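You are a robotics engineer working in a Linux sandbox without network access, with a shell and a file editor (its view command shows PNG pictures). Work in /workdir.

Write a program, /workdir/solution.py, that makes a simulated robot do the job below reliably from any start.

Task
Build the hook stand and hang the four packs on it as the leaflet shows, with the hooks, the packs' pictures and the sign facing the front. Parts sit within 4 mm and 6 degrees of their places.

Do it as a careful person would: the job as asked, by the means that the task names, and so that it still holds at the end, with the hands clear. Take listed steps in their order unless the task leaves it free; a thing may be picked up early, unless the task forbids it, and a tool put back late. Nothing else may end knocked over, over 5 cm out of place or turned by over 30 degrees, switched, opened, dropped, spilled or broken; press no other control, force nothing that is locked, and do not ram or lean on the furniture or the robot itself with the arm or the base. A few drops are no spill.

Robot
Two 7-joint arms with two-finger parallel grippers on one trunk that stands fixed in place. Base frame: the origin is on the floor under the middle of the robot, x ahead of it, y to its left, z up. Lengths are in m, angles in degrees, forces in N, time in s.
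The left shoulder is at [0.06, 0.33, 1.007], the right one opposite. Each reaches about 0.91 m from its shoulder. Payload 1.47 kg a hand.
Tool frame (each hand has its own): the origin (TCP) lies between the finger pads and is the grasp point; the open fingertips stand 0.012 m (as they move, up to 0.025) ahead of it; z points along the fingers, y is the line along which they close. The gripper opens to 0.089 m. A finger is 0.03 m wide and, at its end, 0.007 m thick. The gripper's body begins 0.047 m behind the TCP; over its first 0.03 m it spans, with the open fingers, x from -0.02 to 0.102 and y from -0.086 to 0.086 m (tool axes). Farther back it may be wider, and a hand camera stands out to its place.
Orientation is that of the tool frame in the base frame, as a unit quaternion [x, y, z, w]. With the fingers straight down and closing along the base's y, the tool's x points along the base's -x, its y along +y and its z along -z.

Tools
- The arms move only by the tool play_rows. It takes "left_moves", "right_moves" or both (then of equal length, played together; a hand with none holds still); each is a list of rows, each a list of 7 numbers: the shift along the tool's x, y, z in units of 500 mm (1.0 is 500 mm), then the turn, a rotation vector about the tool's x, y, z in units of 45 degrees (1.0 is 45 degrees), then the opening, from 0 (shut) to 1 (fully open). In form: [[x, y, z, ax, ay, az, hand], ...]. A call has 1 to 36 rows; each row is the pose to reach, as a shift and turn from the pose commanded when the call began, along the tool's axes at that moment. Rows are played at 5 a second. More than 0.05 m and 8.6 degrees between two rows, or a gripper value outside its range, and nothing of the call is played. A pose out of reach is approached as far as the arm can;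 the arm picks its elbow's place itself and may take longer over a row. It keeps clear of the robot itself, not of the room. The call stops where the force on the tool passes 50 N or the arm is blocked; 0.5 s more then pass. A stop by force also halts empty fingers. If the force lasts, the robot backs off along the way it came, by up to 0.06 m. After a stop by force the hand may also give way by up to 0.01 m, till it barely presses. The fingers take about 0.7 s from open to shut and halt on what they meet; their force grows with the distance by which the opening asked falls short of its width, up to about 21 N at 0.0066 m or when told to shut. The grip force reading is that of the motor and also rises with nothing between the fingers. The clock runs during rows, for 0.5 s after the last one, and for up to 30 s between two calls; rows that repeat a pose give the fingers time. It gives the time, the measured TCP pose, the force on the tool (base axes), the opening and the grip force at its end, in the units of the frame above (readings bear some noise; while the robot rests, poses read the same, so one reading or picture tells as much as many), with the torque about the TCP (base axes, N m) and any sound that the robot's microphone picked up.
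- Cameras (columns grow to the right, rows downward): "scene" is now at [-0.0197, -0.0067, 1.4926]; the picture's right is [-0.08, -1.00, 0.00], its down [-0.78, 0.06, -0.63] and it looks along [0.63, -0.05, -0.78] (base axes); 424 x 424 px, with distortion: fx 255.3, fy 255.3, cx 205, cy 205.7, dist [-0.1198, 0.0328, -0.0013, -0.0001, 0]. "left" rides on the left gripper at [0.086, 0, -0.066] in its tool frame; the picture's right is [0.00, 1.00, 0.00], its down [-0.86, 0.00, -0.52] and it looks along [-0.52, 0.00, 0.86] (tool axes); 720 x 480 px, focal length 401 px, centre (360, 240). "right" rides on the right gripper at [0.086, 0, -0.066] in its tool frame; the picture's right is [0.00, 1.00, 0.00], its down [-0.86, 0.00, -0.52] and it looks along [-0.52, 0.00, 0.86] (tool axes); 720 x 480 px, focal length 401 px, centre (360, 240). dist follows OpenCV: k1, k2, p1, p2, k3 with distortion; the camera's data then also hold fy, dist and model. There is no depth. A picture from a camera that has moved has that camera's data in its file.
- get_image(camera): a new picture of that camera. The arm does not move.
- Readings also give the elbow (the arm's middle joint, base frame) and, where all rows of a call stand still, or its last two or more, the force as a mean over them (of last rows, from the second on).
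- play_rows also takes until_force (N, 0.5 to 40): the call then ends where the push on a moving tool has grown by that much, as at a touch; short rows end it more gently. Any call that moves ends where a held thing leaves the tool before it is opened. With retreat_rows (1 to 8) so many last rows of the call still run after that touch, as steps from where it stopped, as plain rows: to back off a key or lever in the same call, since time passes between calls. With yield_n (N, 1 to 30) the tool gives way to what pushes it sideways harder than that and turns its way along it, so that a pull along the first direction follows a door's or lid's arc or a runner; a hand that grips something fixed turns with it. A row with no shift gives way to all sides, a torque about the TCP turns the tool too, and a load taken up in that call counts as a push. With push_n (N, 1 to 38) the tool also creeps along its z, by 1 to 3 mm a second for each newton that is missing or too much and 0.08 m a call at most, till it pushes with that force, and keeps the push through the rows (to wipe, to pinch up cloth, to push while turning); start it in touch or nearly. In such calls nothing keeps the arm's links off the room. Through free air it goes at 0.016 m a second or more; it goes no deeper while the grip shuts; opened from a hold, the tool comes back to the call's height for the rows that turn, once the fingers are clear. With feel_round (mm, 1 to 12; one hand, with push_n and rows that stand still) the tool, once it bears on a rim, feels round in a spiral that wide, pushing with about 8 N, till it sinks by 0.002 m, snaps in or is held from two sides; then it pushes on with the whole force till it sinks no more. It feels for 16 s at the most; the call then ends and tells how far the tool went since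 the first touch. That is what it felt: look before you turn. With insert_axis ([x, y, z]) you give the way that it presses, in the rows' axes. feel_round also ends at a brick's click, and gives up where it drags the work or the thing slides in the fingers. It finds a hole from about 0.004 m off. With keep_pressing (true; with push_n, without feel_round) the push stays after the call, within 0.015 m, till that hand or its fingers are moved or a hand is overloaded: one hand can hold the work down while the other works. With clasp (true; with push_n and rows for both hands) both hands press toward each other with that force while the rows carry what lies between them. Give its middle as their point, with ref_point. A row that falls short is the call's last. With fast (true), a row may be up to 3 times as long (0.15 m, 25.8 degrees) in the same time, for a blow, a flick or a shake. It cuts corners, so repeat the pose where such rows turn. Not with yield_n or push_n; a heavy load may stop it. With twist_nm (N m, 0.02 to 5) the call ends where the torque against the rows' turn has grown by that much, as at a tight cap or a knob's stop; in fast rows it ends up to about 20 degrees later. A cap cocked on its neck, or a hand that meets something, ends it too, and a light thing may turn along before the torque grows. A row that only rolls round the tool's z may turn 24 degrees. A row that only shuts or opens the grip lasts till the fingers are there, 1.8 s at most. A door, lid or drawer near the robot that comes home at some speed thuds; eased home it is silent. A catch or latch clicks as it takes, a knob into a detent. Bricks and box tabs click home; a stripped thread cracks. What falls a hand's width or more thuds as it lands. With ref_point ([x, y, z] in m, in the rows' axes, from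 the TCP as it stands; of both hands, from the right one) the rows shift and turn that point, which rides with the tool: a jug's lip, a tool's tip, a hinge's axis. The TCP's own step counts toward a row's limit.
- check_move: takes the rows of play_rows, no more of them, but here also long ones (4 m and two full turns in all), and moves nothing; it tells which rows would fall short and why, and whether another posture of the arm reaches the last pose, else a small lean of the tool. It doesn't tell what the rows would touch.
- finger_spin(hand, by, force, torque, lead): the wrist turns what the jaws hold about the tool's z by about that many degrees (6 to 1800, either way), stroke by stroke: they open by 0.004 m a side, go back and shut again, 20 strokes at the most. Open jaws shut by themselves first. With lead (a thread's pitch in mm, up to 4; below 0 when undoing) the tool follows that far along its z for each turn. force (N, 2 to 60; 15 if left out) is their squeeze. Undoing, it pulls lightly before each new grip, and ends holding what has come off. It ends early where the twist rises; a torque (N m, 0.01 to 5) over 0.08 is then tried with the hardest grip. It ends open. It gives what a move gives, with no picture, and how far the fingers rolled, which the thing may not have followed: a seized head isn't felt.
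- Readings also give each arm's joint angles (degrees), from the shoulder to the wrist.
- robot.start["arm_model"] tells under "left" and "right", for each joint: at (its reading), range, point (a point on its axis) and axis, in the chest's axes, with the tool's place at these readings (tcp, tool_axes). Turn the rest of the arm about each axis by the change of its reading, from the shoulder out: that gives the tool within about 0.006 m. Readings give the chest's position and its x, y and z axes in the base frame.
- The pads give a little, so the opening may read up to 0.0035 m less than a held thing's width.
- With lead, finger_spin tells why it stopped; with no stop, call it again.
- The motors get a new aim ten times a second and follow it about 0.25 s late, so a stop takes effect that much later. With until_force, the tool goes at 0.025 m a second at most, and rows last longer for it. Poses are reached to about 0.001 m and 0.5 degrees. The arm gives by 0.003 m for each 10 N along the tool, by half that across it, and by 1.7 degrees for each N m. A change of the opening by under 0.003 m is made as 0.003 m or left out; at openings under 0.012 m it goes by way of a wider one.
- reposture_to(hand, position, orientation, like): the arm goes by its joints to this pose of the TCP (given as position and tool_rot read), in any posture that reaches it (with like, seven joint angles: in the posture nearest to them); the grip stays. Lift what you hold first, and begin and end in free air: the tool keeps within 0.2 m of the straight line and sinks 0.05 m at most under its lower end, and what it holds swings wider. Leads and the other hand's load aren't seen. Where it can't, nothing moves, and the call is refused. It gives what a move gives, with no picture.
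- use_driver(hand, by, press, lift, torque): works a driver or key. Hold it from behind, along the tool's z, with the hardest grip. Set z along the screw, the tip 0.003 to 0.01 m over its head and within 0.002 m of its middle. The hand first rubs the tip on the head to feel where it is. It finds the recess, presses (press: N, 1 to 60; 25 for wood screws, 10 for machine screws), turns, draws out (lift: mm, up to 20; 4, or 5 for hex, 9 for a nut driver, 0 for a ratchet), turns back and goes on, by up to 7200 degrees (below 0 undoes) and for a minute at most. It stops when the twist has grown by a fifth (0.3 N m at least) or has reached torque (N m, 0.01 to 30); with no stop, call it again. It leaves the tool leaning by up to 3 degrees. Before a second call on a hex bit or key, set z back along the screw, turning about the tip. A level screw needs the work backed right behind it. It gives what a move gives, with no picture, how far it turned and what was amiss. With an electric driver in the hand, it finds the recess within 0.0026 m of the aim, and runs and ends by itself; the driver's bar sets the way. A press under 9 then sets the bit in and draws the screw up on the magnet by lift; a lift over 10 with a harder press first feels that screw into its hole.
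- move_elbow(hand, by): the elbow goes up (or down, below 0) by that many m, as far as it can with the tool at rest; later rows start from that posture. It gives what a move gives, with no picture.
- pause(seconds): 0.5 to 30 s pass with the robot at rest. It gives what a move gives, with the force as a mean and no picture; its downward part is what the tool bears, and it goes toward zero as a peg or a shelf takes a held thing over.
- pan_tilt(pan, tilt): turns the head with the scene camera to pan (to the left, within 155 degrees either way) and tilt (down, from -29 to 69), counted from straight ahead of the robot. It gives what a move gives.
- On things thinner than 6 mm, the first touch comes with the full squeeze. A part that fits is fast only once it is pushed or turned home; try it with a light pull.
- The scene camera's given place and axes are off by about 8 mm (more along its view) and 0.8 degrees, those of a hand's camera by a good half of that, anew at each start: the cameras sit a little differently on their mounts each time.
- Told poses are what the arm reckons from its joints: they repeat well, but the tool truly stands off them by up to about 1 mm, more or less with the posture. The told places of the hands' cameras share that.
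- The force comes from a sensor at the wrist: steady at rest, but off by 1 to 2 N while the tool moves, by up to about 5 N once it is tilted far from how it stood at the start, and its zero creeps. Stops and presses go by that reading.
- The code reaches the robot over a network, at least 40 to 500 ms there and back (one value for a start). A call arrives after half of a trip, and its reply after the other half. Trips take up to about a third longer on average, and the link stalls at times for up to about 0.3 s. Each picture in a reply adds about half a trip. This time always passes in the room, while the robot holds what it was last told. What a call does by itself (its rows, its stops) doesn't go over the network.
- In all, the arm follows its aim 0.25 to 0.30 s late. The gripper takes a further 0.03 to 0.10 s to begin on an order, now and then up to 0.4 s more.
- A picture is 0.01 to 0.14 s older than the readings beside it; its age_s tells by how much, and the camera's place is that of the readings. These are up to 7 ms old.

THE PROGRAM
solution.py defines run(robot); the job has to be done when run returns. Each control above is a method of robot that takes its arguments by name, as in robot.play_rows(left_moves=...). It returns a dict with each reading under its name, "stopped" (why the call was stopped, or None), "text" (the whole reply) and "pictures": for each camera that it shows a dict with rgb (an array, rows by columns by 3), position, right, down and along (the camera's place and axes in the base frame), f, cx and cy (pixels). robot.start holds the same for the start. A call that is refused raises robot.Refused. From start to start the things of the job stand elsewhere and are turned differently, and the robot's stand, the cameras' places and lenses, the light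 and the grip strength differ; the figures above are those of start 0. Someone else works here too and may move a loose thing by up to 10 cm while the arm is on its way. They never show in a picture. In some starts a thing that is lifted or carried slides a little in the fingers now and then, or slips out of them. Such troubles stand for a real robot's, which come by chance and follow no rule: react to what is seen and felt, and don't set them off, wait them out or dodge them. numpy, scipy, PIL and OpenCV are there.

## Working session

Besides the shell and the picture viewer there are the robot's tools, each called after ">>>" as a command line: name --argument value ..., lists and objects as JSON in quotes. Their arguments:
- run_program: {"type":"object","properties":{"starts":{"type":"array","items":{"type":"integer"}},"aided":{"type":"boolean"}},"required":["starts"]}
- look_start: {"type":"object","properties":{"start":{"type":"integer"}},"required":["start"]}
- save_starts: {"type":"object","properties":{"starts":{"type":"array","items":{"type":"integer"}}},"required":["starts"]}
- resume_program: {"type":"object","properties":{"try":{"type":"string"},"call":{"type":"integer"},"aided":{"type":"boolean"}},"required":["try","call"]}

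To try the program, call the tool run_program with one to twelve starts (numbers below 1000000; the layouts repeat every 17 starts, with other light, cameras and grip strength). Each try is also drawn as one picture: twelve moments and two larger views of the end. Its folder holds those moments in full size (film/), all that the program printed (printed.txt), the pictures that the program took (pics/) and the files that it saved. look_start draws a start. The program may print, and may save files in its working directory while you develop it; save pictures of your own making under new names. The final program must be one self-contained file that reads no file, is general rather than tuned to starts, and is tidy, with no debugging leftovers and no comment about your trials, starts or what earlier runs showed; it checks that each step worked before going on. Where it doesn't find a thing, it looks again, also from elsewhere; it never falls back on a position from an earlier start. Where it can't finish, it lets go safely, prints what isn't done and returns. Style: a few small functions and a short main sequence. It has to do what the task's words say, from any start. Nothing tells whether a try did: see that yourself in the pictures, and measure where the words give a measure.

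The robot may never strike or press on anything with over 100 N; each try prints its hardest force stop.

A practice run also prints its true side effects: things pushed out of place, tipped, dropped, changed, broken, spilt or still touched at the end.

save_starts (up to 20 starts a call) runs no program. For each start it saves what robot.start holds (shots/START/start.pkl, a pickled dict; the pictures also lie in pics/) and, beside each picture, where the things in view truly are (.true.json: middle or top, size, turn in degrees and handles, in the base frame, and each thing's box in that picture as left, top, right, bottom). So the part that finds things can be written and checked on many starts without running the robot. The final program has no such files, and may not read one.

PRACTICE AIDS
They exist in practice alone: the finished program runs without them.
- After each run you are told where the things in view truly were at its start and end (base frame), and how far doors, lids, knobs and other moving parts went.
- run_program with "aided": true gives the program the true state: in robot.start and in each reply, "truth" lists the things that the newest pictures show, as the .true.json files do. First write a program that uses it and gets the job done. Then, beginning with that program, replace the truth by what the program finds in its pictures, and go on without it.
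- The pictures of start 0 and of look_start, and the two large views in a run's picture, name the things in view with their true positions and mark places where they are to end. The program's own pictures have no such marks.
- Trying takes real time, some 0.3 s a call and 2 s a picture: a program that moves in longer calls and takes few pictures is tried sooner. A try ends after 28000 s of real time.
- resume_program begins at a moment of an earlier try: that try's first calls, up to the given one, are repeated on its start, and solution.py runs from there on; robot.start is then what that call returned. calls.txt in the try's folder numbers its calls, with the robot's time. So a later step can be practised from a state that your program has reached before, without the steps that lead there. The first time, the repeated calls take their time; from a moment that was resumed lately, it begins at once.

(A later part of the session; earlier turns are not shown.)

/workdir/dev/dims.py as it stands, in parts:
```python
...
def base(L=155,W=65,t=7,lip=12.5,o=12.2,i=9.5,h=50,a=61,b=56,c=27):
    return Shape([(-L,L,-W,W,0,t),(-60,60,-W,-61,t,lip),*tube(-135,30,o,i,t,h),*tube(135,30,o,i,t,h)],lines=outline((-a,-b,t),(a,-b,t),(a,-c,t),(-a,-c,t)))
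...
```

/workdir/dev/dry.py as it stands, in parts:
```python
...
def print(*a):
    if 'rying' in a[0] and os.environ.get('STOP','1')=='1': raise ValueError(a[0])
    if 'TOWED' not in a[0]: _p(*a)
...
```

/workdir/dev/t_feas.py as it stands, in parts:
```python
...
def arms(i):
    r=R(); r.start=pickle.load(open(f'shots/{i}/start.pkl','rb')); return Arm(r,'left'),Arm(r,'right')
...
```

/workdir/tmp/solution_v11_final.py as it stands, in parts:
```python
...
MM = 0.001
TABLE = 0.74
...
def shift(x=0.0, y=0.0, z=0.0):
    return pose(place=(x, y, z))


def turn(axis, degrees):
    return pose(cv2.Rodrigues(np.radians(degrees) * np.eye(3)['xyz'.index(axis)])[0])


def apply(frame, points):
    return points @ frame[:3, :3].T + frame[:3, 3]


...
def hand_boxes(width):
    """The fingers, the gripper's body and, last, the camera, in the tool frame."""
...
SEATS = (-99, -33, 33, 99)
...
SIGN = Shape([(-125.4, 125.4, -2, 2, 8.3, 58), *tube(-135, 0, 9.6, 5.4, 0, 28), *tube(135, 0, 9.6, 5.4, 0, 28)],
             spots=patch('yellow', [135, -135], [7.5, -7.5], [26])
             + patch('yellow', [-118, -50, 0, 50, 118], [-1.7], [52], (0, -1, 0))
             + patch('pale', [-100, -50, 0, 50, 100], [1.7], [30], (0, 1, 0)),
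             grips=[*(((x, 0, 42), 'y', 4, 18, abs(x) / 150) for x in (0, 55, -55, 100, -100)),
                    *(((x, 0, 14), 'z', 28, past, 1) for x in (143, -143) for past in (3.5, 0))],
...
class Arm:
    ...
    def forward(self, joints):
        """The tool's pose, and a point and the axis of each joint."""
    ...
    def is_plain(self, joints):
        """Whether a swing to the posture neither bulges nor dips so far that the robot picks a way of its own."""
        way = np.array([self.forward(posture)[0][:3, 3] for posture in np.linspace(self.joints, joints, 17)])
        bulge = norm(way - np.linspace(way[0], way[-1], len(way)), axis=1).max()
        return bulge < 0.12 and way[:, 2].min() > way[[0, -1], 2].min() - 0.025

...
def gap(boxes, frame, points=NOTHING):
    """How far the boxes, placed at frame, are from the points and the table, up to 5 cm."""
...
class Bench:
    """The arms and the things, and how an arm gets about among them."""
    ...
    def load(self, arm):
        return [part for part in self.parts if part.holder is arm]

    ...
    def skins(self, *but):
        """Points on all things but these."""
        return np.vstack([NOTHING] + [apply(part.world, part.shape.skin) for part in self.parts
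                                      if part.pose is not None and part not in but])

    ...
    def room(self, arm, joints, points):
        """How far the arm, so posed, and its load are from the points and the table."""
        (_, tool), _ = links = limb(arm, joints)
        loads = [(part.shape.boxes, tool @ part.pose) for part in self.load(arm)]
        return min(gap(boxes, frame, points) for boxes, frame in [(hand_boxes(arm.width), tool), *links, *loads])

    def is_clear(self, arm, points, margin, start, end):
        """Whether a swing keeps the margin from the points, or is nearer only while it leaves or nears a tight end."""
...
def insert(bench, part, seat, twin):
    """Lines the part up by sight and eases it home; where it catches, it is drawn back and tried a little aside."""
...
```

View /workdir/runs/043_start125/film.png

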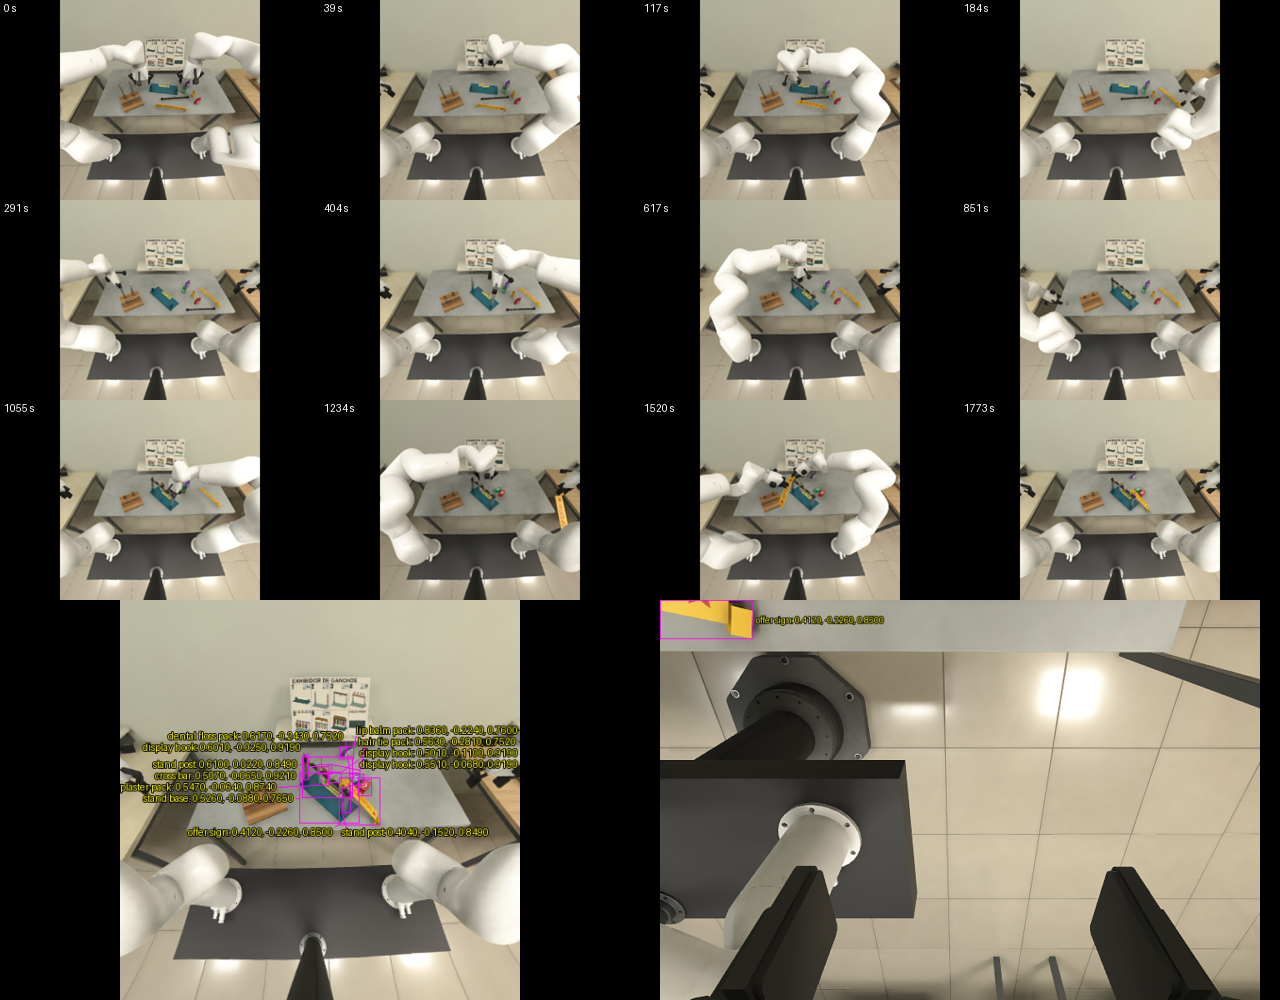

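View /workdir/runs/043_start126/film.png

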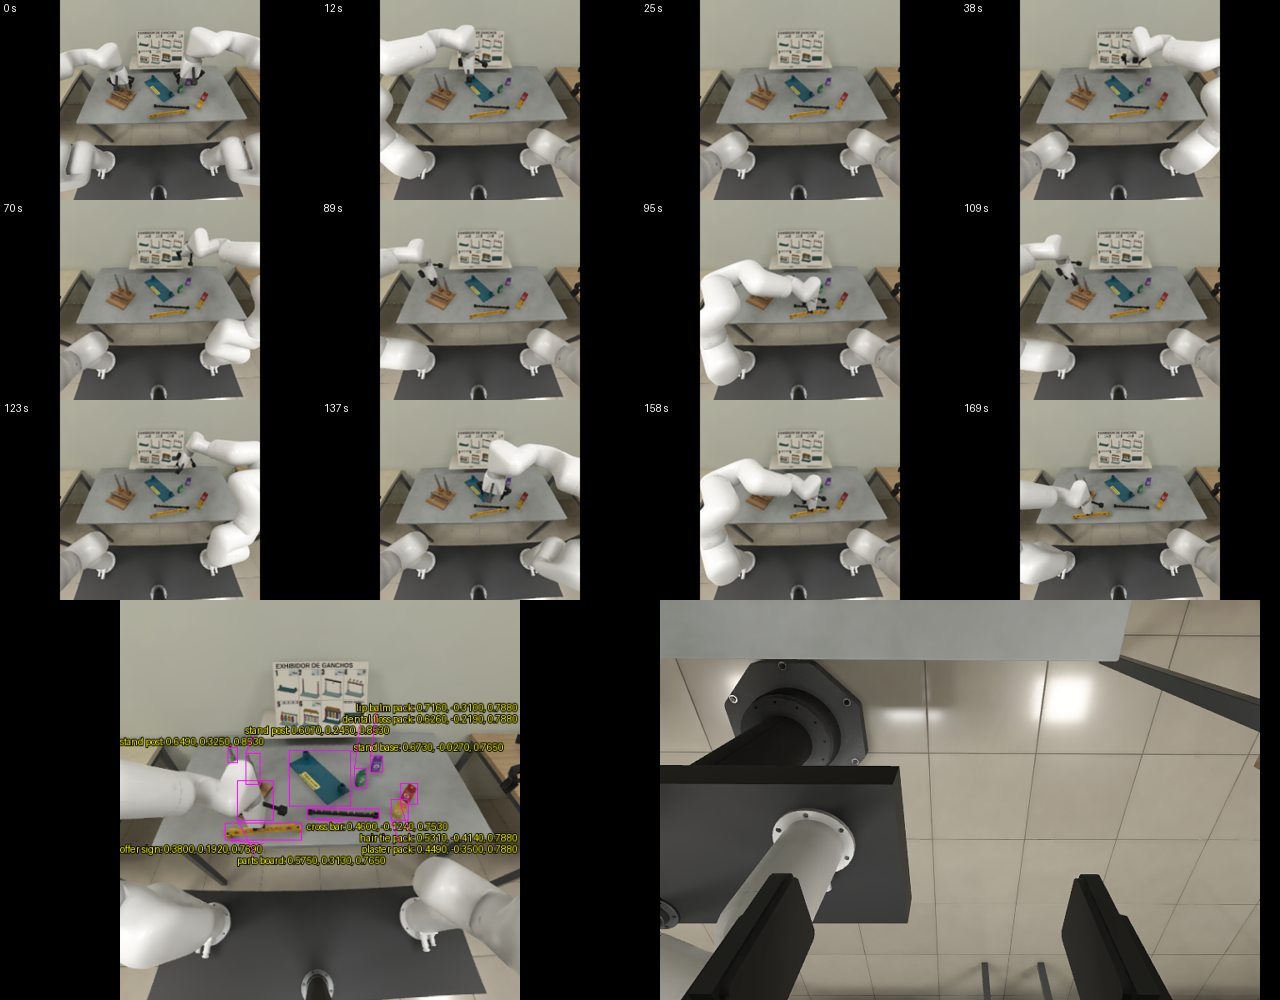

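```bash
cd /workdir && ls runs/043_start125 runs/043_start126 runs/043_start126/pics; sed -n 30,80p runs/043_start126/calls.txt; ls runs/043_start125/pics | wc -l
```

```text
runs/043_start125:
calls.txt
film
film.png
pics
printed.txt
solution.py

runs/043_start126:
calls.txt
film
film.png
pics
printed.txt
solution.py

runs/043_start126/pics:
000_left.json
000_left.png
000_right.json
000_right.png
000_scene.json
000_scene.png
005_left.json
005_left.png
009_left.json
009_left.png
012_left.json
012_left.png
016_left.json
016_left.png
021_right.json
021_right.png
025_right.json
025_right.png
029_right.json
029_right.png
032_right.json
032_right.png
036_right.json
036_right.png
040_right.json
040_right.png
048_left.json
048_left.png
065_right.json
065_right.png
069_right.json
069_right.png
075_right.json
075_right.png
079_right.json
079_right.png
086_left.json
086_left.png
30 69.2 s reposture_to
31 70.5 s pause
32 70.7 s get_image
33 83.0 s play_rows
34 86.4 s reposture_to
35 89.2 s reposture_to
36 91.0 s reposture_to
37 92.3 s pause
38 92.6 s get_image
39 94.6 s play_rows
40 97.2 s play_rows
41 99.0 s play_rows
42 101.9 s play_rows
43 103.5 s play_rows
44 105.5 s play_rows
45 106.9 s play_rows
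46 109.1 s reposture_to
47 110.9 s reposture_to
48 113.5 s reposture_to
49 115.9 s reposture_to
50 117.2 s pause
51 117.5 s get_image
52 121.4 s reposture_to
53 122.6 s pause
54 122.9 s get_image
55 124.7 s play_rows
56 126.1 s play_rows
57 128.0 s reposture_to
58 129.3 s pause
59 129.5 s get_image
60 135.7 s reposture_to
61 137.0 s pause
62 137.3 s get_image
63 149.7 s play_rows
64 152.3 s reposture_to
65 154.3 s reposture_to
66 156.2 s reposture_to
67 157.5 s pause
68 157.7 s get_image
69 158.9 s play_rows
70 161.5 s play_rows
71 163.3 s play_rows
72 166.2 s play_rows
73 168.6 s reposture_to
74 169.2 s play_rows
404
```

```bash
cd /workdir && ls runs/043_start125/pics/*.png | sed 's/.*\///' | tr '\n' ' '; echo; awk '$2>1040 && $2<1260' runs/043_start125/calls.txt | tr '\n' ';' | sed 's/ s / /g; s/reposture_to/R/g; s/play_rows/P/g; s/get_image/IMG/g'; cat runs/043_start125/pics/048_*.json 2>/dev/null | head -30; cat dev/mont.py
```

```text
000_left.png 000_right.png 000_scene.png 005_left.png 009_left.png 013_left.png 016_left.png 021_right.png 025_right.png 029_right.png 032_right.png 036_right.png 040_right.png 046_right.png 060_right.png 063_right.png 069_right.png 073_right.png 076_right.png 080_right.png 083_right.png 088_right.png 102_right.png 108_right.png 111_right.png 118_right.png 132_right.png 139_right.png 151_right.png 155_right.png 160_left.png 169_left.png 173_right.png 176_left.png 178_right.png 182_left.png 184_right.png 189_left.png 195_left.png 204_left.png 207_right.png 211_left.png 213_right.png 217_left.png 219_right.png 223_left.png 229_right.png 232_right.png 235_right.png 239_right.png 245_right.png 255_right.png 258_left.png 267_left.png 271_left.png 275_right.png 279_left.png 282_right.png 284_left.png 288_right.png 290_left.png 294_right.png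 300_left.png 310_left.png 314_left.png 318_left.png 322_left.png 328_left.png 339_left.png 342_left.png 346_left.png 351_left.png 356_left.png 366_left.png 370_left.png 374_left.png 378_left.png 383_left.png 398_right.png 401_right.png 408_left.png 411_left.png 414_left.png 417_left.png 420_left.png 423_left.png 426_left.png 430_left.png 433_left.png 438_left.png 448_left.png 453_left.png 458_left.png 461_left.png 464_left.png 467_left.png 470_left.png 474_left.png 478_left.png 486_left.png 491_left.png 497_left.png 500_left.png 503_left.png 506_left.png 509_left.png 512_left.png 515_left.png 519_left.png 522_left.png 524_left.png 527_left.png 530_left.png 533_left.png 536_left.png 539_left.png 544_left.png 552_left.png 555_left.png 559_left.png 563_left.png 569_right.png 578_right.png 581_right.png 585_right.png 589_right.png 594_right.png 601_right.png 604_right.png 609_right.png 613_right.png 618_right.png 627_right.png 630_right.png 634_right.png 638_right.png 643_right.png 651_right.png 654_right.png 658_right.png 662_right.png 668_right.png 679_left.png 687_left.png 690_left.png 697_left.png 706_left.png 709_left.png 716_left.png 724_left.png 727_left.png 734_left.png 743_left.png 746_left.png 753_left.png 761_left.png 764_left.png 772_left.png 780_left.png 783_left.png 790_left.png 798_left.png 801_left.png 809_left.png 817_left.png 820_left.png 827_left.png 835_left.png 838_left.png 846_left.png 857_right.png 860_right.png 865_right.png 868_right.png 871_right.png 874_right.png 877_right.png 881_right.png 886_right.png 890_right.png 893_right.png 896_right.png 899_right.png 902_right.png 905_right.png 908_right.png 911_right.png 914_right.png 917_right.png 921_right.png 924_right.png 927_right.png 930_right.png 933_right.png 937_left.png 940_left.png 943_left.png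 946_left.png 949_left.png 952_left.png 955_left.png 958_left.png 
547 1042.6 P;548 1045.4 R;549 1046.7 pause;550 1046.9 IMG;551 1048.8 P;552 1050.2 pause;553 1050.4 IMG;554 1051.6 P;555 1055.0 P;556 1056.3 pause;557 1056.6 IMG;558 1058.4 P;559 1060.0 P;560 1061.2 pause;561 1061.5 IMG;562 1064.6 P;563 1066.4 R;564 1067.7 R;565 1068.9 pause;566 1069.2 IMG;567 1070.4 P;568 1073.0 P;569 1074.6 P;570 1077.4 P;571 1079.5 R;572 1084.6 R;573 1085.8 R;574 1087.0 pause;575 1087.3 IMG;576 1089.2 P;577 1090.4 pause;578 1090.7 IMG;579 1091.9 P;580 1095.4 P;581 1096.7 pause;582 1096.9 IMG;583 1098.8 P;584 1100.4 P;585 1101.7 pause;586 1101.9 IMG;587 1104.4 P;588 1105.8 R;589 1108.8 R;590 1110.1 pause;591 1110.4 IMG;592 1111.5 P;593 1114.2 P;594 1116.3 P;595 1119.2 P;596 1121.8 R;597 1123.0 pause;598 1123.3 IMG;599 1125.1 P;600 1126.4 pause;601 1126.6 IMG;602 1127.8 P;603 1131.2 P;604 1132.5 pause;605 1132.8 IMG;606 1134.6 P;607 1136.2 P;608 1137.5 pause;609 1137.7 IMG;610 1148.8 P;611 1150.1 R;612 1153.1 R;613 1156.1 R;614 1157.4 pause;615 1157.7 IMG;616 1158.8 P;617 1161.4 P;618 1163.3 P;619 1166.1 P;620 1169.4 R;621 1170.7 R;622 1173.1 P;623 1178.0 R;624 1179.2 pause;625 1179.5 IMG;626 1184.5 R;627 1186.2 R;628 1189.2 R;629 1191.2 P;630 1194.0 R;631 1196.8 R;632 1198.1 pause;633 1198.3 IMG;634 1201.5 R;635 1202.8 pause;636 1203.1 IMG;637 1209.5 R;638 1212.9 R;639 1214.1 R;640 1216.1 P;641 1218.7 R;642 1220.0 pause;643 1220.2 IMG;644 1222.8 R;645 1225.0 R;646 1227.3 R;647 1229.2 P;648 1232.1 R;649 1234.3 R;650 1235.5 pause;651 1235.8 IMG;652 1238.9 R;653 1240.2 pause;654 1240.4 IMG;655 1246.7 R;656 1249.3 R;657 1250.4 R;658 1252.4 P;659 1255.4 R;660 1256.7 pause;661 1257.1 IMG;import cv2,pickle,numpy as np,sys
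d=sys.argv[1]
ims=[list(pickle.load(open(f'{d}/{n}.pkl','rb'))['pictures'].values())[0]['rgb'][::-1,::-1,::-1] for n in sys.argv[2:]]
if len(ims)==1: cv2.imwrite('tmp/a.png',cv2.resize(ims[0],None,fx=2,fy=2,interpolation=cv2.INTER_CUBIC)); sys.exit()
if len(ims)%2: ims.append(ims[0]*0)
cv2.imwrite('tmp/a.png',np.vstack([np.hstack(ims[i:i+2]) for i in range(0,len(ims),2)]))
```

```bash
cd /workdir && cat > dev/pm.py <<'E'
import cv2,glob,sys,numpy as np
d=sys.argv[1]; ims=[]
for n in sys.argv[2:]:
    f=glob.glob(f'/workdir/runs/{d}/pics/{int(n):03d}_*.png')[0]; im=cv2.imread(f)[::-1,::-1].copy()
    if len(sys.argv)>6: im=cv2.resize(im,(480,320),interpolation=cv2.INTER_AREA)
    cv2.putText(im,f.split('/')[-1],(5,20),0,.6,(0,0,255),2); ims.append(im)
w=1 if len(ims)==1 else 2 if len(ims)<5 else 3
while len(ims)%w: ims.append(ims[0]*0)
cv2.imwrite('/workdir/tmp/a.png',np.vstack([np.hstack(ims[i:i+w]) for i in range(0,len(ims),w)]))
E
python3 dev/pm.py 043_start125 563 569 578 594 601 609 618 627 634 643 651 654
```

```text
(no output)
```

View /workdir/tmp/a.png

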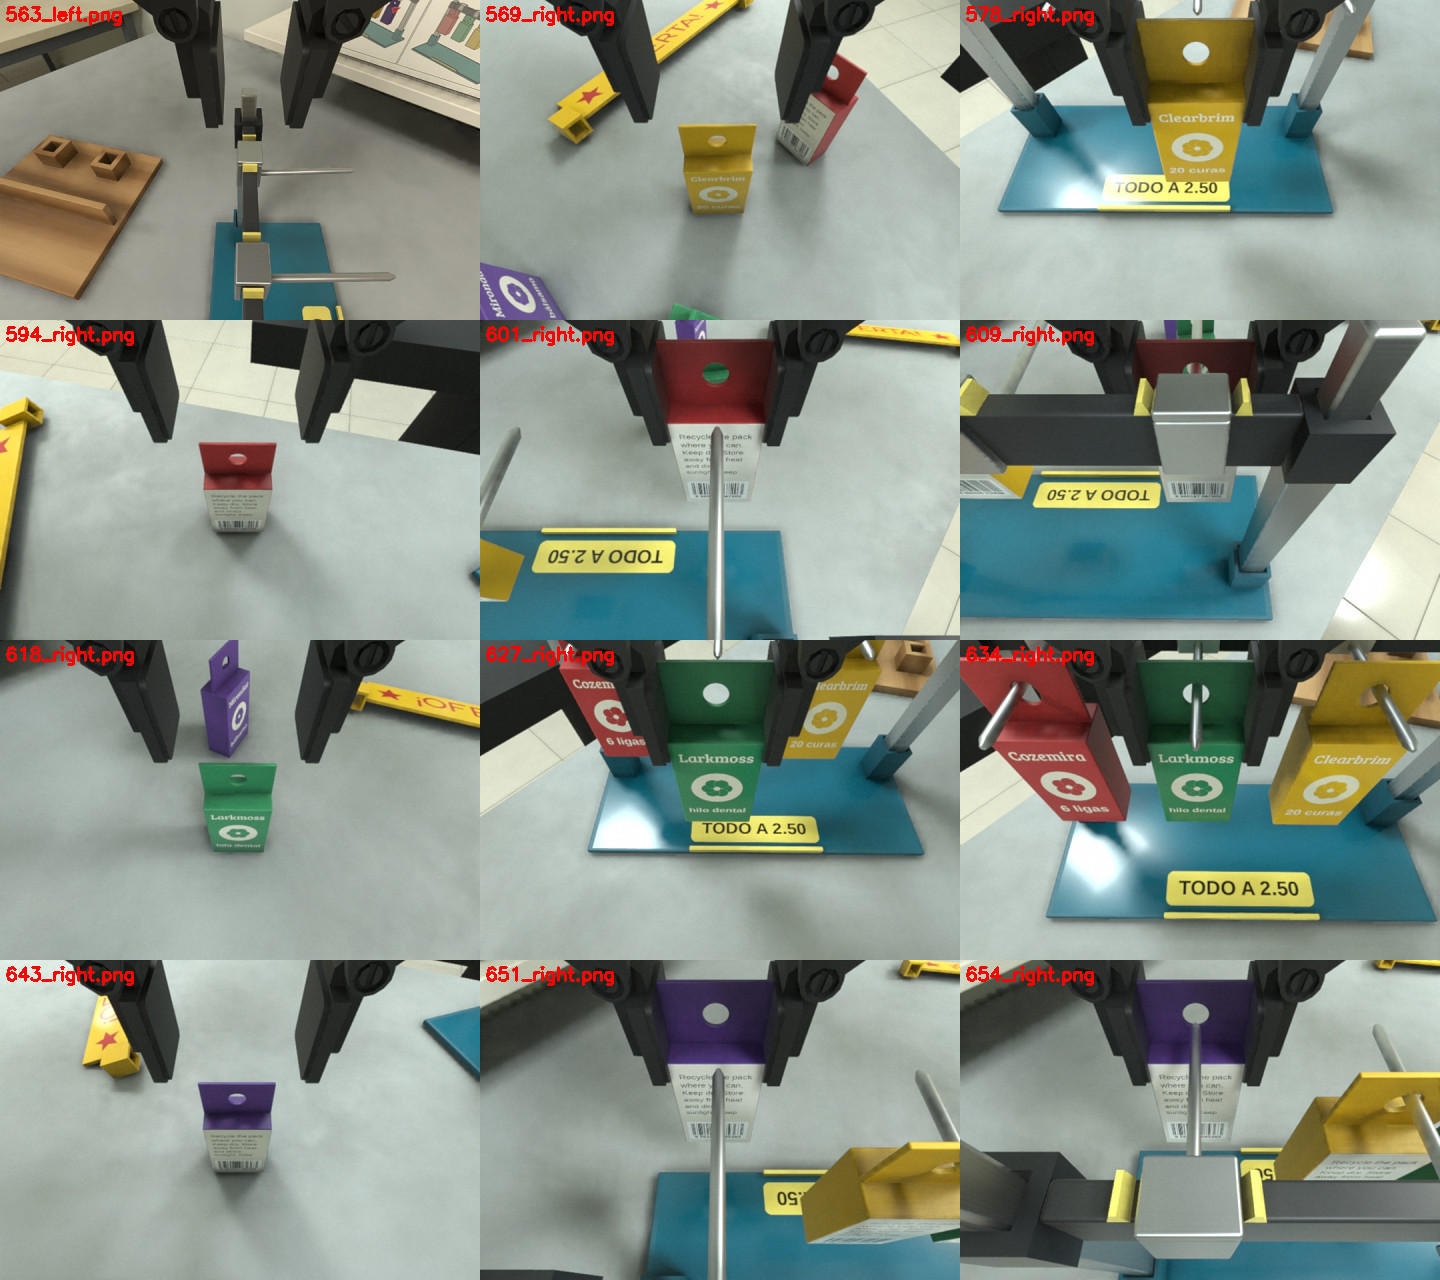

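```bash
cd /workdir && python3 dev/pm.py 043_start125 662 668 679 687 690 697 706 709 846 857 860 865
```

```text
(no output)
```

View /workdir/tmp/a.png

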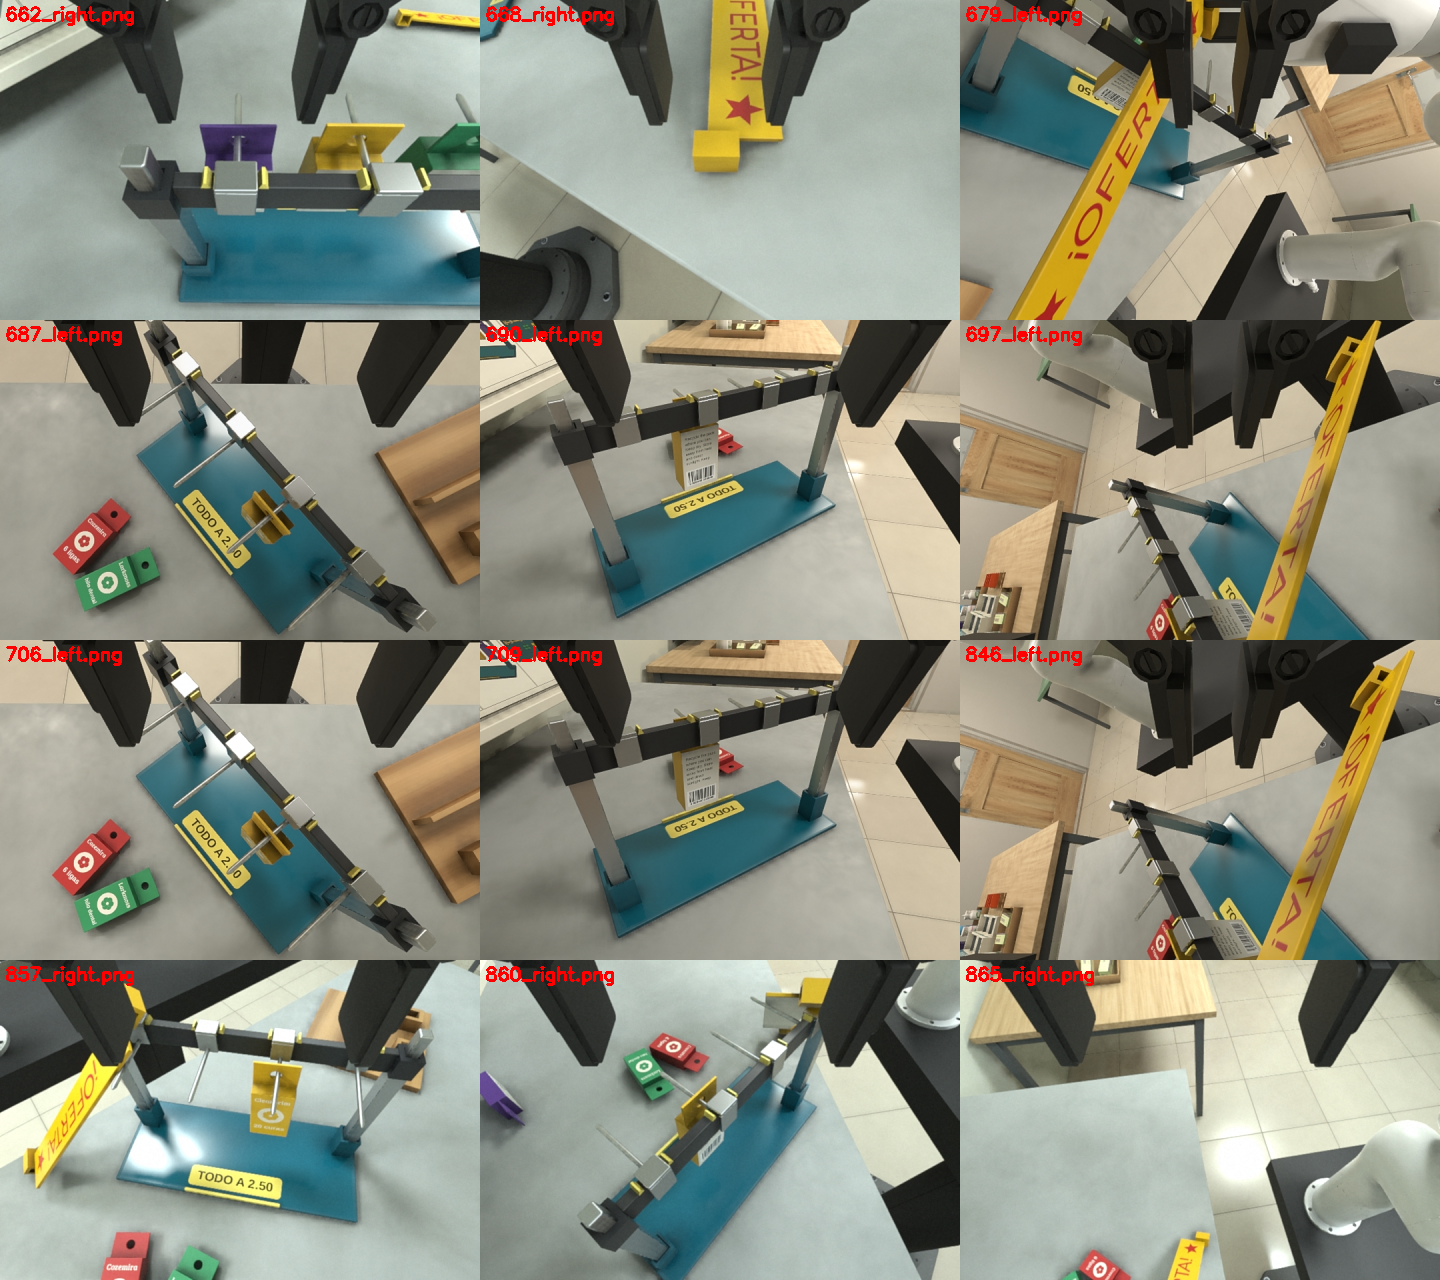

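```bash
cd /workdir && cat > solution.py <<'E'
def run(robot):
    s = robot.start
    print({k: s[k] for k in s if k.endswith(('position', 'tool_rot', 'width', 'angles', 'force', 'torque'))})
    for c in ('scene', 'right'):
        T = robot.get_image(camera=c)['truth']
        print(c, [(t['name'], t['centre'], t['yaw'], t['tilt']) for t in T if 'sign' in t['name'] or 'pack' in t['name'] or 'base' in t['name']])
E
```

```text
(no output)
```

>>> resume_program --try "043_start125" --call 619 --aided true

```text
start 125: the program ran to its end; ended at 1167 s after 2 calls; force stops 0; side effects: hk sign is still touched; picture: runs/044_start125/film.png
truly, at the start (base frame, m): stand base middle [0.645, -0.096, 0.765], turned 80.0 degrees; stand post middle [0.526, 0.31, 0.853], turned -64.0 degrees; stand post middle [0.565, 0.229, 0.853], turned -64.0 degrees; cross bar middle [0.511, -0.202, 0.753], turned -87.0 degrees; display hook middle [0.42, 0.289, 0.78], turned -64.0 degrees; display hook middle [0.44, 0.246, 0.78], turned -64.0 degrees; display hook middle [0.461, 0.203, 0.78], turned -64.0 degrees; display hook middle [0.482, 0.159, 0.78], turned -64.0 degrees; hair tie pack middle [0.447, -0.411, 0.788], turned -77.0 degrees; dental floss pack middle [0.589, -0.305, 0.788], turned -130.0 degrees; plaster pack middle [0.537, -0.392, 0.788], turned 158.0 degrees; lip balm pack middle [0.678, -0.365, 0.788], turned -68.0 degrees; offer sign middle [0.394, -0.144, 0.769], turned -101.0 degrees; parts board middle [0.492, 0.244, 0.765], turned -64.0 degrees
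truly, at the end (base frame, m): stand base middle [0.526, -0.087, 0.765], turned 40.0 degrees; stand post middle [0.404, -0.152, 0.849], turned -50.0 degrees; stand post middle [0.609, 0.023, 0.849], turned -50.0 degrees; cross bar middle [0.507, -0.065, 0.921], turned -140.0 degrees; display hook middle [0.602, -0.025, 0.919], turned 40.0 degrees; display hook middle [0.551, -0.067, 0.919], turned 40.0 degrees; display hook middle [0.501, -0.11, 0.919], turned 40.0 degrees; display hook middle [0.452, -0.152, 0.919], turned 40.0 degrees; hair tie pack middle [0.456, -0.157, 0.874], turned 40.0 degrees; dental floss pack middle [0.505, -0.116, 0.874], turned 41.0 degrees; plaster pack middle [0.556, -0.072, 0.874], turned 40.0 degrees; lip balm pack middle [0.605, -0.029, 0.874], turned 41.0 degrees; offer sign middle [0.523, -0.587, 0.798], turned -150.0 degrees
{'left_position': [0.3011, 0.5498, 1.1002], 'left_tool_rot': [1.0, -0.001, 0.001, 0.0], 'left_wrist_force': [-1.4, 0.1, 0.2], 'left_ft_torque': [-0.01, -0.22, -0.01], 'left_grip_width': 0.026, 'left_grasp_force': 0.1, 'left_joint angles': [-40.3, -29.0, -1.5, 122.3, -0.7, 86.7, -41.7], 'right_position': [0.3944, -0.6502, 0.8241], 'right_tool_rot': [-0.257, 0.959, 0.113, -0.032], 'right_wrist_force': [-0.5, 0.4, -0.4], 'right_ft_torque': [-0.1, 0.01, 0.01], 'right_grip_width': 0.0279, 'right_grasp_force': 27.4, 'right_joint angles': [-42.3, 19.3, -3.1, 115.2, 4.9, 58.8, 101.7], 'chest position': [0.0001, 0.0001, 1.0068]}
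scene [('stand base', [0.526, -0.087, 0.765], 40.0, 0), ('hair tie pack', [0.456, -0.157, 0.874], 40.0, 1), ('dental floss pack', [0.505, -0.116, 0.874], 41.0, 1), ('plaster pack', [0.556, -0.072, 0.874], 40.0, 1), ('lip balm pack', [0.605, -0.029, 0.874], 41.0, 1), ('offer sign', [0.523, -0.587, 0.799], -150.0, 104)]
right [('stand base', [0.526, -0.087, 0.765], 40.0, 0), ('hair tie pack', [0.456, -0.157, 0.874], 40.0, 1), ('dental floss pack', [0.505, -0.116, 0.874], 41.0, 1), ('plaster pack', [0.556, -0.072, 0.874], 40.0, 1), ('lip balm pack', [0.605, -0.029, 0.874], 41.0, 1), ('offer sign', [0.523, -0.587, 0.798], -150.0, 104)]
```

>>> resume_program --try "043_start125" --call 620 --aided true

```text
start 125: the program ran to its end; ended at 1170 s after 2 calls; force stops 0; side effects: hk sign is still touched; picture: runs/045_start125/film.png
truly, at the start (base frame, m): stand base middle [0.645, -0.096, 0.765], turned 80.0 degrees; stand post middle [0.526, 0.31, 0.853], turned -64.0 degrees; stand post middle [0.565, 0.229, 0.853], turned -64.0 degrees; cross bar middle [0.511, -0.202, 0.753], turned -87.0 degrees; display hook middle [0.42, 0.289, 0.78], turned -64.0 degrees; display hook middle [0.44, 0.246, 0.78], turned -64.0 degrees; display hook middle [0.461, 0.203, 0.78], turned -64.0 degrees; display hook middle [0.482, 0.159, 0.78], turned -64.0 degrees; hair tie pack middle [0.447, -0.411, 0.788], turned -77.0 degrees; dental floss pack middle [0.589, -0.305, 0.788], turned -130.0 degrees; plaster pack middle [0.537, -0.392, 0.788], turned 158.0 degrees; lip balm pack middle [0.678, -0.365, 0.788], turned -68.0 degrees; offer sign middle [0.394, -0.144, 0.769], turned -101.0 degrees; parts board middle [0.492, 0.244, 0.765], turned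 -64.0 degrees
truly, at the end (base frame, m): stand base middle [0.526, -0.088, 0.765], turned 40.0 degrees; stand post middle [0.404, -0.152, 0.849], turned -50.0 degrees; stand post middle [0.61, 0.022, 0.849], turned -50.0 degrees; cross bar middle [0.507, -0.065, 0.921], turned -140.0 degrees; display hook middle [0.602, -0.024, 0.92], turned 40.0 degrees; display hook middle [0.551, -0.067, 0.92], turned 40.0 degrees; display hook middle [0.502, -0.109, 0.92], turned 40.0 degrees; display hook middle [0.451, -0.152, 0.919], turned 40.0 degrees; hair tie pack middle [0.563, -0.281, 0.752], turned 50.0 degrees; dental floss pack middle [0.617, -0.243, 0.752], turned 25.0 degrees; plaster pack middle [0.535, -0.07, 0.878], turned 38.0 degrees; offer sign middle [0.485, 0.032, 0.985], turned -59.0 degrees; leaflet middle [0.93, -0.116, 1.013], turned -89.0 degrees; parts board middle [0.491, 0.244, 0.765], turned -64.0 degrees
{'left_position': [0.3011, 0.5498, 1.1003], 'left_tool_rot': [1.0, -0.001, 0.001, 0.0], 'left_wrist_force': [-1.1, 0.0, -0.4], 'left_ft_torque': [0.01, -0.18, -0.01], 'left_grip_width': 0.026, 'left_grasp_force': 0.1, 'left_joint angles': [-40.3, -29.1, -1.5, 122.3, -0.7, 86.7, -41.7], 'right_position': [0.5375, -0.104, 1.0239], 'right_tool_rot': [0.854, -0.354, 0.146, -0.354], 'right_wrist_force': [-0.5, 0.3, -0.2], 'right_ft_torque': [-0.13, -0.02, -0.08], 'right_grip_width': 0.0279, 'right_grasp_force': 27.4, 'right_joint angles': [23.1, -11.6, 1.6, 136.1, 50.6, 18.9, 26.5], 'chest position': [0.0001, 0.0001, 1.0068]}
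scene [('stand base', [0.526, -0.088, 0.765], 40.0, 0), ('hair tie pack', [0.563, -0.281, 0.752], 50.0, 90), ('dental floss pack', [0.617, -0.243, 0.752], 25.0, 90), ('plaster pack', [0.551, -0.054, 0.876], 38.0, 16), ('offer sign', [0.485, 0.032, 0.985], -59.0, 45)]
right [('stand base', [0.526, -0.088, 0.765], 40.0, 0), ('hair tie pack', [0.563, -0.281, 0.752], 50.0, 90), ('dental floss pack', [0.617, -0.243, 0.752], 25.0, 90), ('plaster pack', [0.562, -0.06, 0.878], 39.0, 24), ('offer sign', [0.485, 0.032, 0.985], -59.0, 45)]
```

>>> resume_program --try "043_start125" --call 621 --aided true

```text
start 125: the program ran to its end; ended at 1172 s after 2 calls; force stops 0; side effects: hk sign is still touched; picture: runs/046_start125/film.png
truly, at the start (base frame, m): stand base middle [0.645, -0.096, 0.765], turned 80.0 degrees; stand post middle [0.526, 0.31, 0.853], turned -64.0 degrees; stand post middle [0.565, 0.229, 0.853], turned -64.0 degrees; cross bar middle [0.511, -0.202, 0.753], turned -87.0 degrees; display hook middle [0.42, 0.289, 0.78], turned -64.0 degrees; display hook middle [0.44, 0.246, 0.78], turned -64.0 degrees; display hook middle [0.461, 0.203, 0.78], turned -64.0 degrees; display hook middle [0.482, 0.159, 0.78], turned -64.0 degrees; hair tie pack middle [0.447, -0.411, 0.788], turned -77.0 degrees; dental floss pack middle [0.589, -0.305, 0.788], turned -130.0 degrees; plaster pack middle [0.537, -0.392, 0.788], turned 158.0 degrees; lip balm pack middle [0.678, -0.365, 0.788], turned -68.0 degrees; offer sign middle [0.394, -0.144, 0.769], turned -101.0 degrees; parts board middle [0.492, 0.244, 0.765], turned -64.0 degrees
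truly, at the end (base frame, m): stand base middle [0.526, -0.088, 0.765], turned 40.0 degrees; stand post middle [0.404, -0.152, 0.849], turned -50.0 degrees; stand post middle [0.61, 0.022, 0.849], turned -50.0 degrees; cross bar middle [0.507, -0.065, 0.921], turned -140.0 degrees; display hook middle [0.602, -0.024, 0.92], turned 40.0 degrees; display hook middle [0.551, -0.067, 0.92], turned 40.0 degrees; display hook middle [0.502, -0.109, 0.92], turned 40.0 degrees; display hook middle [0.451, -0.152, 0.919], turned 40.0 degrees; hair tie pack middle [0.563, -0.281, 0.752], turned 50.0 degrees; dental floss pack middle [0.617, -0.243, 0.752], turned 25.0 degrees; plaster pack middle [0.547, -0.056, 0.876], turned 40.0 degrees; offer sign middle [0.495, 0.032, 0.936], turned -59.0 degrees; leaflet middle [0.93, -0.116, 1.013], turned -89.0 degrees; parts board middle [0.491, 0.244, 0.765], turned -64.0 degrees
{'left_position': [0.3011, 0.5498, 1.1002], 'left_tool_rot': [1.0, 0.0, 0.001, 0.0], 'left_wrist_force': [-1.2, 0.1, -0.2], 'left_ft_torque': [-0.01, -0.19, -0.01], 'left_grip_width': 0.026, 'left_grasp_force': 0.1, 'left_joint angles': [-40.3, -29.1, -1.5, 122.3, -0.7, 86.7, -41.7], 'right_position': [0.5477, -0.1048, 0.9746], 'right_tool_rot': [0.853, -0.354, 0.147, -0.353], 'right_wrist_force': [-0.5, 0.2, 0.0], 'right_ft_torque': [-0.13, 0.0, -0.08], 'right_grip_width': 0.0279, 'right_grasp_force': 27.4, 'right_joint angles': [26.4, -4.8, -0.6, 135.4, 66.1, 14.6, 10.9], 'chest position': [0.0001, 0.0001, 1.0068]}
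scene [('stand base', [0.526, -0.088, 0.765], 40.0, 0), ('hair tie pack', [0.563, -0.281, 0.752], 50.0, 90), ('dental floss pack', [0.617, -0.243, 0.752], 25.0, 90), ('plaster pack', [0.555, -0.061, 0.876], 40.0, 13), ('offer sign', [0.495, 0.032, 0.936], -59.0, 45)]
right [('stand base', [0.526, -0.088, 0.765], 40.0, 0), ('hair tie pack', [0.563, -0.281, 0.752], 50.0, 90), ('dental floss pack', [0.617, -0.243, 0.752], 25.0, 90), ('plaster pack', [0.548, -0.07, 0.875], 39.0, 9), ('offer sign', [0.495, 0.032, 0.936], -59.0, 45)]
```

```bash
cd /workdir && cp tmp/solution_v11_final.py solution.py && mkdir -p tmp/devmod && cat src/[1-9]*.py dev/wrap.py > tmp/devmod/solution.py && cat > tmp/k8.py <<'E'
import sys,pickle; sys.path.insert(0,'/workdir')
from solution import *
np.set_printoptions(suppress=True,precision=0,linewidth=200)
class R: pass
r=R(); r.start=pickle.load(open('/workdir/shots/6/start.pkl','rb')); b=Bench(r); a=b.arms[1]
q0=np.radians([-42.3, 19.3, -3.1, 115.2, 4.9, 58.8, 101.7]); q1=np.radians([23.1, -11.6, 1.6, 136.1, 50.6, 18.9, 26.5]); q2=np.radians([26.4, -4.8, -0.6, 135.4, 66.1, 14.6, 10.9])
print([a.forward(q)[0][:3,3]*1000 for q in (q0,q1,q2)])
B=shift(.526,-.087,TABLE)@turn('z',40); b.base.pose=B
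for p,x in zip(b.posts,(.135,-.135)): p.pose=B@shift(x,.03,.008)
b.bar.pose=B@shift(0,.03,.168)
for p,k,x in zip(b.hooks,b.packs,SEATS): p.pose=B@shift(x*MM,.03,.189); k.pose=B@shift(x*MM,-.007,.086)
W=turn('z',-150)@turn('x',104); W2=turn('z',-150)@turn('x',-104)
a.width=.028; a.joints=q0; a.tool=a.forward(q0)[0]
for Wk in (W,W2):
    Wk=shift(*np.array([.523,-.587,.798])-apply(Wk,SIGN.middle))@Wk
    P=inv(a.tool)@Wk; print('tcp in sign',inv(P)[:3,3]*1000, 'end middle',apply(a.forward(q1)[0]@P,SIGN.middle)*1000)
    if abs(inv(P)[2,3]-.014)<.008: b.sign.pose,b.sign.holder=P,a
pts=b.skins(b.sign)
print('plain',a.is_plain(q1),'clear',[b.is_clear(a,pts,m,q0,q1) for m in (.025,.012)])
for s in np.linspace(0,1,31):
    q=q0+(q1-q0)*s; T=a.forward(q)[0]
    print('%.2f'%s,T[:3,3]*1000,'far end',apply(T@b.sign.pose,np.array([[-.144,0,.03],[.144,0,.03]])).ravel()*1000,'room %.0f'%(1000*b.room(a,q,pts)),'sign %.0f hand %.0f'%(1000*gap(SIGN.boxes,T@b.sign.pose,pts),1000*gap(hand_boxes(.028),T,pts)))
E
OMP_NUM_THREADS=1 timeout 300 python3 tmp/k8.py
```

```text
[array([ 394., -651.,  824.]), array([ 538., -104., 1024.]), array([ 548., -106.,  975.])]
tcp in sign [144.  28.  32.] end middle [ 455.   17. 1019.]
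tcp in sign [144. -23.  13.] end middle [ 455.   17. 1019.]
plain True clear [True, True]
0.00 [ 394. -651.  824.] far end [ 648. -516.  798.  399. -660.  798.] room 49 sign 49 hand 50
0.03 [ 413. -636.  830.] far end [ 659. -486.  813.  419. -645.  803.] room 50 sign 50 hand 50
0.07 [ 431. -622.  835.] far end [ 667. -456.  829.  439. -630.  809.] room 50 sign 50 hand 50
0.10 [ 448. -606.  841.] far end [ 673. -425.  844.  457. -614.  815.] room 50 sign 50 hand 50
0.13 [ 464. -589.  846.] far end [ 678. -395.  858.  475. -597.  821.] room 50 sign 50 hand 50
0.17 [ 479. -572.  852.] far end [ 680. -365.  872.  492. -579.  828.] room 50 sign 50 hand 50
0.20 [ 493. -555.  859.] far end [ 680. -336.  886.  508. -561.  834.] room 50 sign 50 hand 50
0.23 [ 507. -537.  865.] far end [ 678. -306.  899.  522. -542.  841.] room 50 sign 50 hand 50
0.27 [ 519. -518.  871.] far end [ 675. -278.  911.  536. -522.  849.] room 50 sign 50 hand 50
0.30 [ 530. -499.  878.] far end [ 669. -250.  923.  548. -502.  856.] room 50 sign 50 hand 50
0.33 [ 541. -480.  885.] far end [ 663. -222.  934.  560. -482.  863.] room 50 sign 50 hand 50
0.37 [ 550. -460.  892.] far end [ 654. -196.  945.  570. -461.  871.] room 50 sign 50 hand 50
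0.40 [ 558. -440.  899.] far end [ 645. -170.  955.  579. -440.  879.] room 50 sign 50 hand 50
0.43 [ 565. -420.  906.] far end [ 634. -145.  964.  587. -419.  887.] room 44 sign 44 hand 50
0.47 [ 572. -400.  913.] far end [ 622. -121.  972.  593. -397.  895.] room 33 sign 33 hand 50
0.50 [ 577. -379.  920.] far end [ 609.  -99.  980.  599. -376.  903.] room 36 sign 36 hand 50
0.53 [ 581. -359.  927.] far end [ 595.  -77.  987.  603. -354.  911.] room 34 sign 34 hand 50
0.57 [ 583. -339.  935.] far end [ 580.  -56.  993.  607. -333.  919.] room 33 sign 33 hand 50
0.60 [ 585. -319.  942.] far end [ 565.  -36.  999.  609. -312.  927.] room 31 sign 31 hand 50
0.63 [ 586. -299.  949.] far end [ 548.  -18. 1004.  610. -290.  935.] room 32 sign 32 hand 50
0.67 [ 586. -279.  956.] far end [ 532.   -0. 1008.  610. -270.  943.] room 38 sign 38 hand 50
0.70 [ 585. -260.  963.] far end [ 515.   16. 1012.  609. -249.  951.] room 39 sign 39 hand 50
0.73 [ 583. -241.  971.] far end [ 497.   32. 1015.  607. -229.  959.] room 38 sign 38 hand 50
0.77 [ 580. -222.  978.] far end [ 479.   46. 1017.  604. -209.  967.] room 39 sign 39 hand 50
0.80 [ 577. -203.  985.] far end [ 461.   59. 1019.  600. -189.  975.] room 40 sign 40 hand 45
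0.83 [ 572. -185.  992.] far end [ 443.   72. 1021.  595. -170.  983.] room 40 sign 41 hand 40
0.87 [ 567. -168.  998.] far end [ 425.   83. 1021.  589. -152.  990.] room 41 sign 43 hand 41
0.90 [ 560. -151. 1005.] far end [ 407.   93. 1022.  582. -134.  998.] room 42 sign 43 hand 42
0.93 [ 554. -135. 1012.] far end [ 389.  102. 1021.  575. -117. 1005.] room 43 sign 47 hand 43
0.97 [ 546. -119. 1018.] far end [ 371.  111. 1021.  567. -100. 1012.] room 42 sign 42 hand 46
1.00 [ 538. -104. 1024.] far end [ 353.  118. 1020.  558.  -84. 1019.] room 44 sign 44 hand 45
```

```bash
cd /workdir && cat > solution.py <<'E'
def run(robot):
    s = robot.start
    print({k: s[k] for k in s if k.startswith('left') or k == 'stopped'})
    for c in ('left', 'scene'):
        T = robot.get_image(camera=c)['truth']
        print(c, [(t['name'], t['centre'], t['yaw'], t['tilt']) for t in T if 'sign' in t['name']])
E
```

```text
(no output)
```

>>> resume_program --try "043_start126" --call 73 --aided true

```text
start 126: the program ran to its end; ended at 170 s after 2 calls; force stops 0; side effects: none; picture: runs/047_start126/film.png
truly, at the start (base frame, m): stand base middle [0.673, -0.027, 0.765], turned -145.0 degrees; stand post middle [0.649, 0.325, 0.853], turned -117.0 degrees; stand post middle [0.607, 0.245, 0.853], turned -117.0 degrees; cross bar middle [0.46, -0.124, 0.753], turned -96.0 degrees; display hook middle [0.568, 0.398, 0.78], turned -117.0 degrees; display hook middle [0.546, 0.355, 0.78], turned -117.0 degrees; display hook middle [0.524, 0.313, 0.78], turned -117.0 degrees; display hook middle [0.502, 0.27, 0.78], turned -117.0 degrees; hair tie pack middle [0.531, -0.414, 0.788], turned -143.0 degrees; dental floss pack middle [0.626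, -0.219, 0.788], turned -63.0 degrees; plaster pack middle [0.449, -0.35, 0.788], turned -136.0 degrees; lip balm pack middle [0.716, -0.31, 0.788], turned -93.0 degrees; offer sign middle [0.387, -0.09, 0.769], turned -82.0 degrees; parts board middle [0.575, 0.313, 0.765], turned -117.0 degrees
truly, at the end (base frame, m): stand base middle [0.673, -0.027, 0.765], turned -145.0 degrees; stand post middle [0.649, 0.325, 0.853], turned -117.0 degrees; stand post middle [0.607, 0.245, 0.853], turned -117.0 degrees; cross bar middle [0.46, -0.124, 0.753], turned -96.0 degrees; display hook middle [0.524, 0.313, 0.78], turned -117.0 degrees; display hook middle [0.502, 0.27, 0.78], turned -117.0 degrees; hair tie pack middle [0.531, -0.414, 0.788], turned -143.0 degrees; dental floss pack middle [0.626, -0.219, 0.788], turned -63.0 degrees; plaster pack middle [0.449, -0.35, 0.788], turned -136.0 degrees; lip balm pack middle [0.716, -0.31, 0.788], turned -93.0 degrees; offer sign middle [0.38, 0.192, 0.769], turned -85.0 degrees; parts board middle [0.575, 0.313, 0.765], turned -117.0 degrees
{'stopped': 'stopped (left hand): the held thing left the tool; the commanded pose is now the measured one', 'left_position': [0.375, 0.1915, 0.8295], 'left_tool_rot': [-0.706, 0.708, 0.001, 0.001], 'left_wrist_force': [0.5, -0.3, -0.6], 'left_ft_torque': [0.06, 0.07, 0.0], 'left_grip_width': 0.0, 'left_grasp_force': 23.1, 'left_joint angles': [23.5, -9.9, 0.3, 153.2, -0.2, 36.7, -66.2], 'left_elbow': [0.061, 0.329, 1.3049]}
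left [('offer sign', [0.38, 0.192, 0.769], -85.0, 0)]
scene [('offer sign', [0.38, 0.192, 0.769], -85.0, 0)]
```

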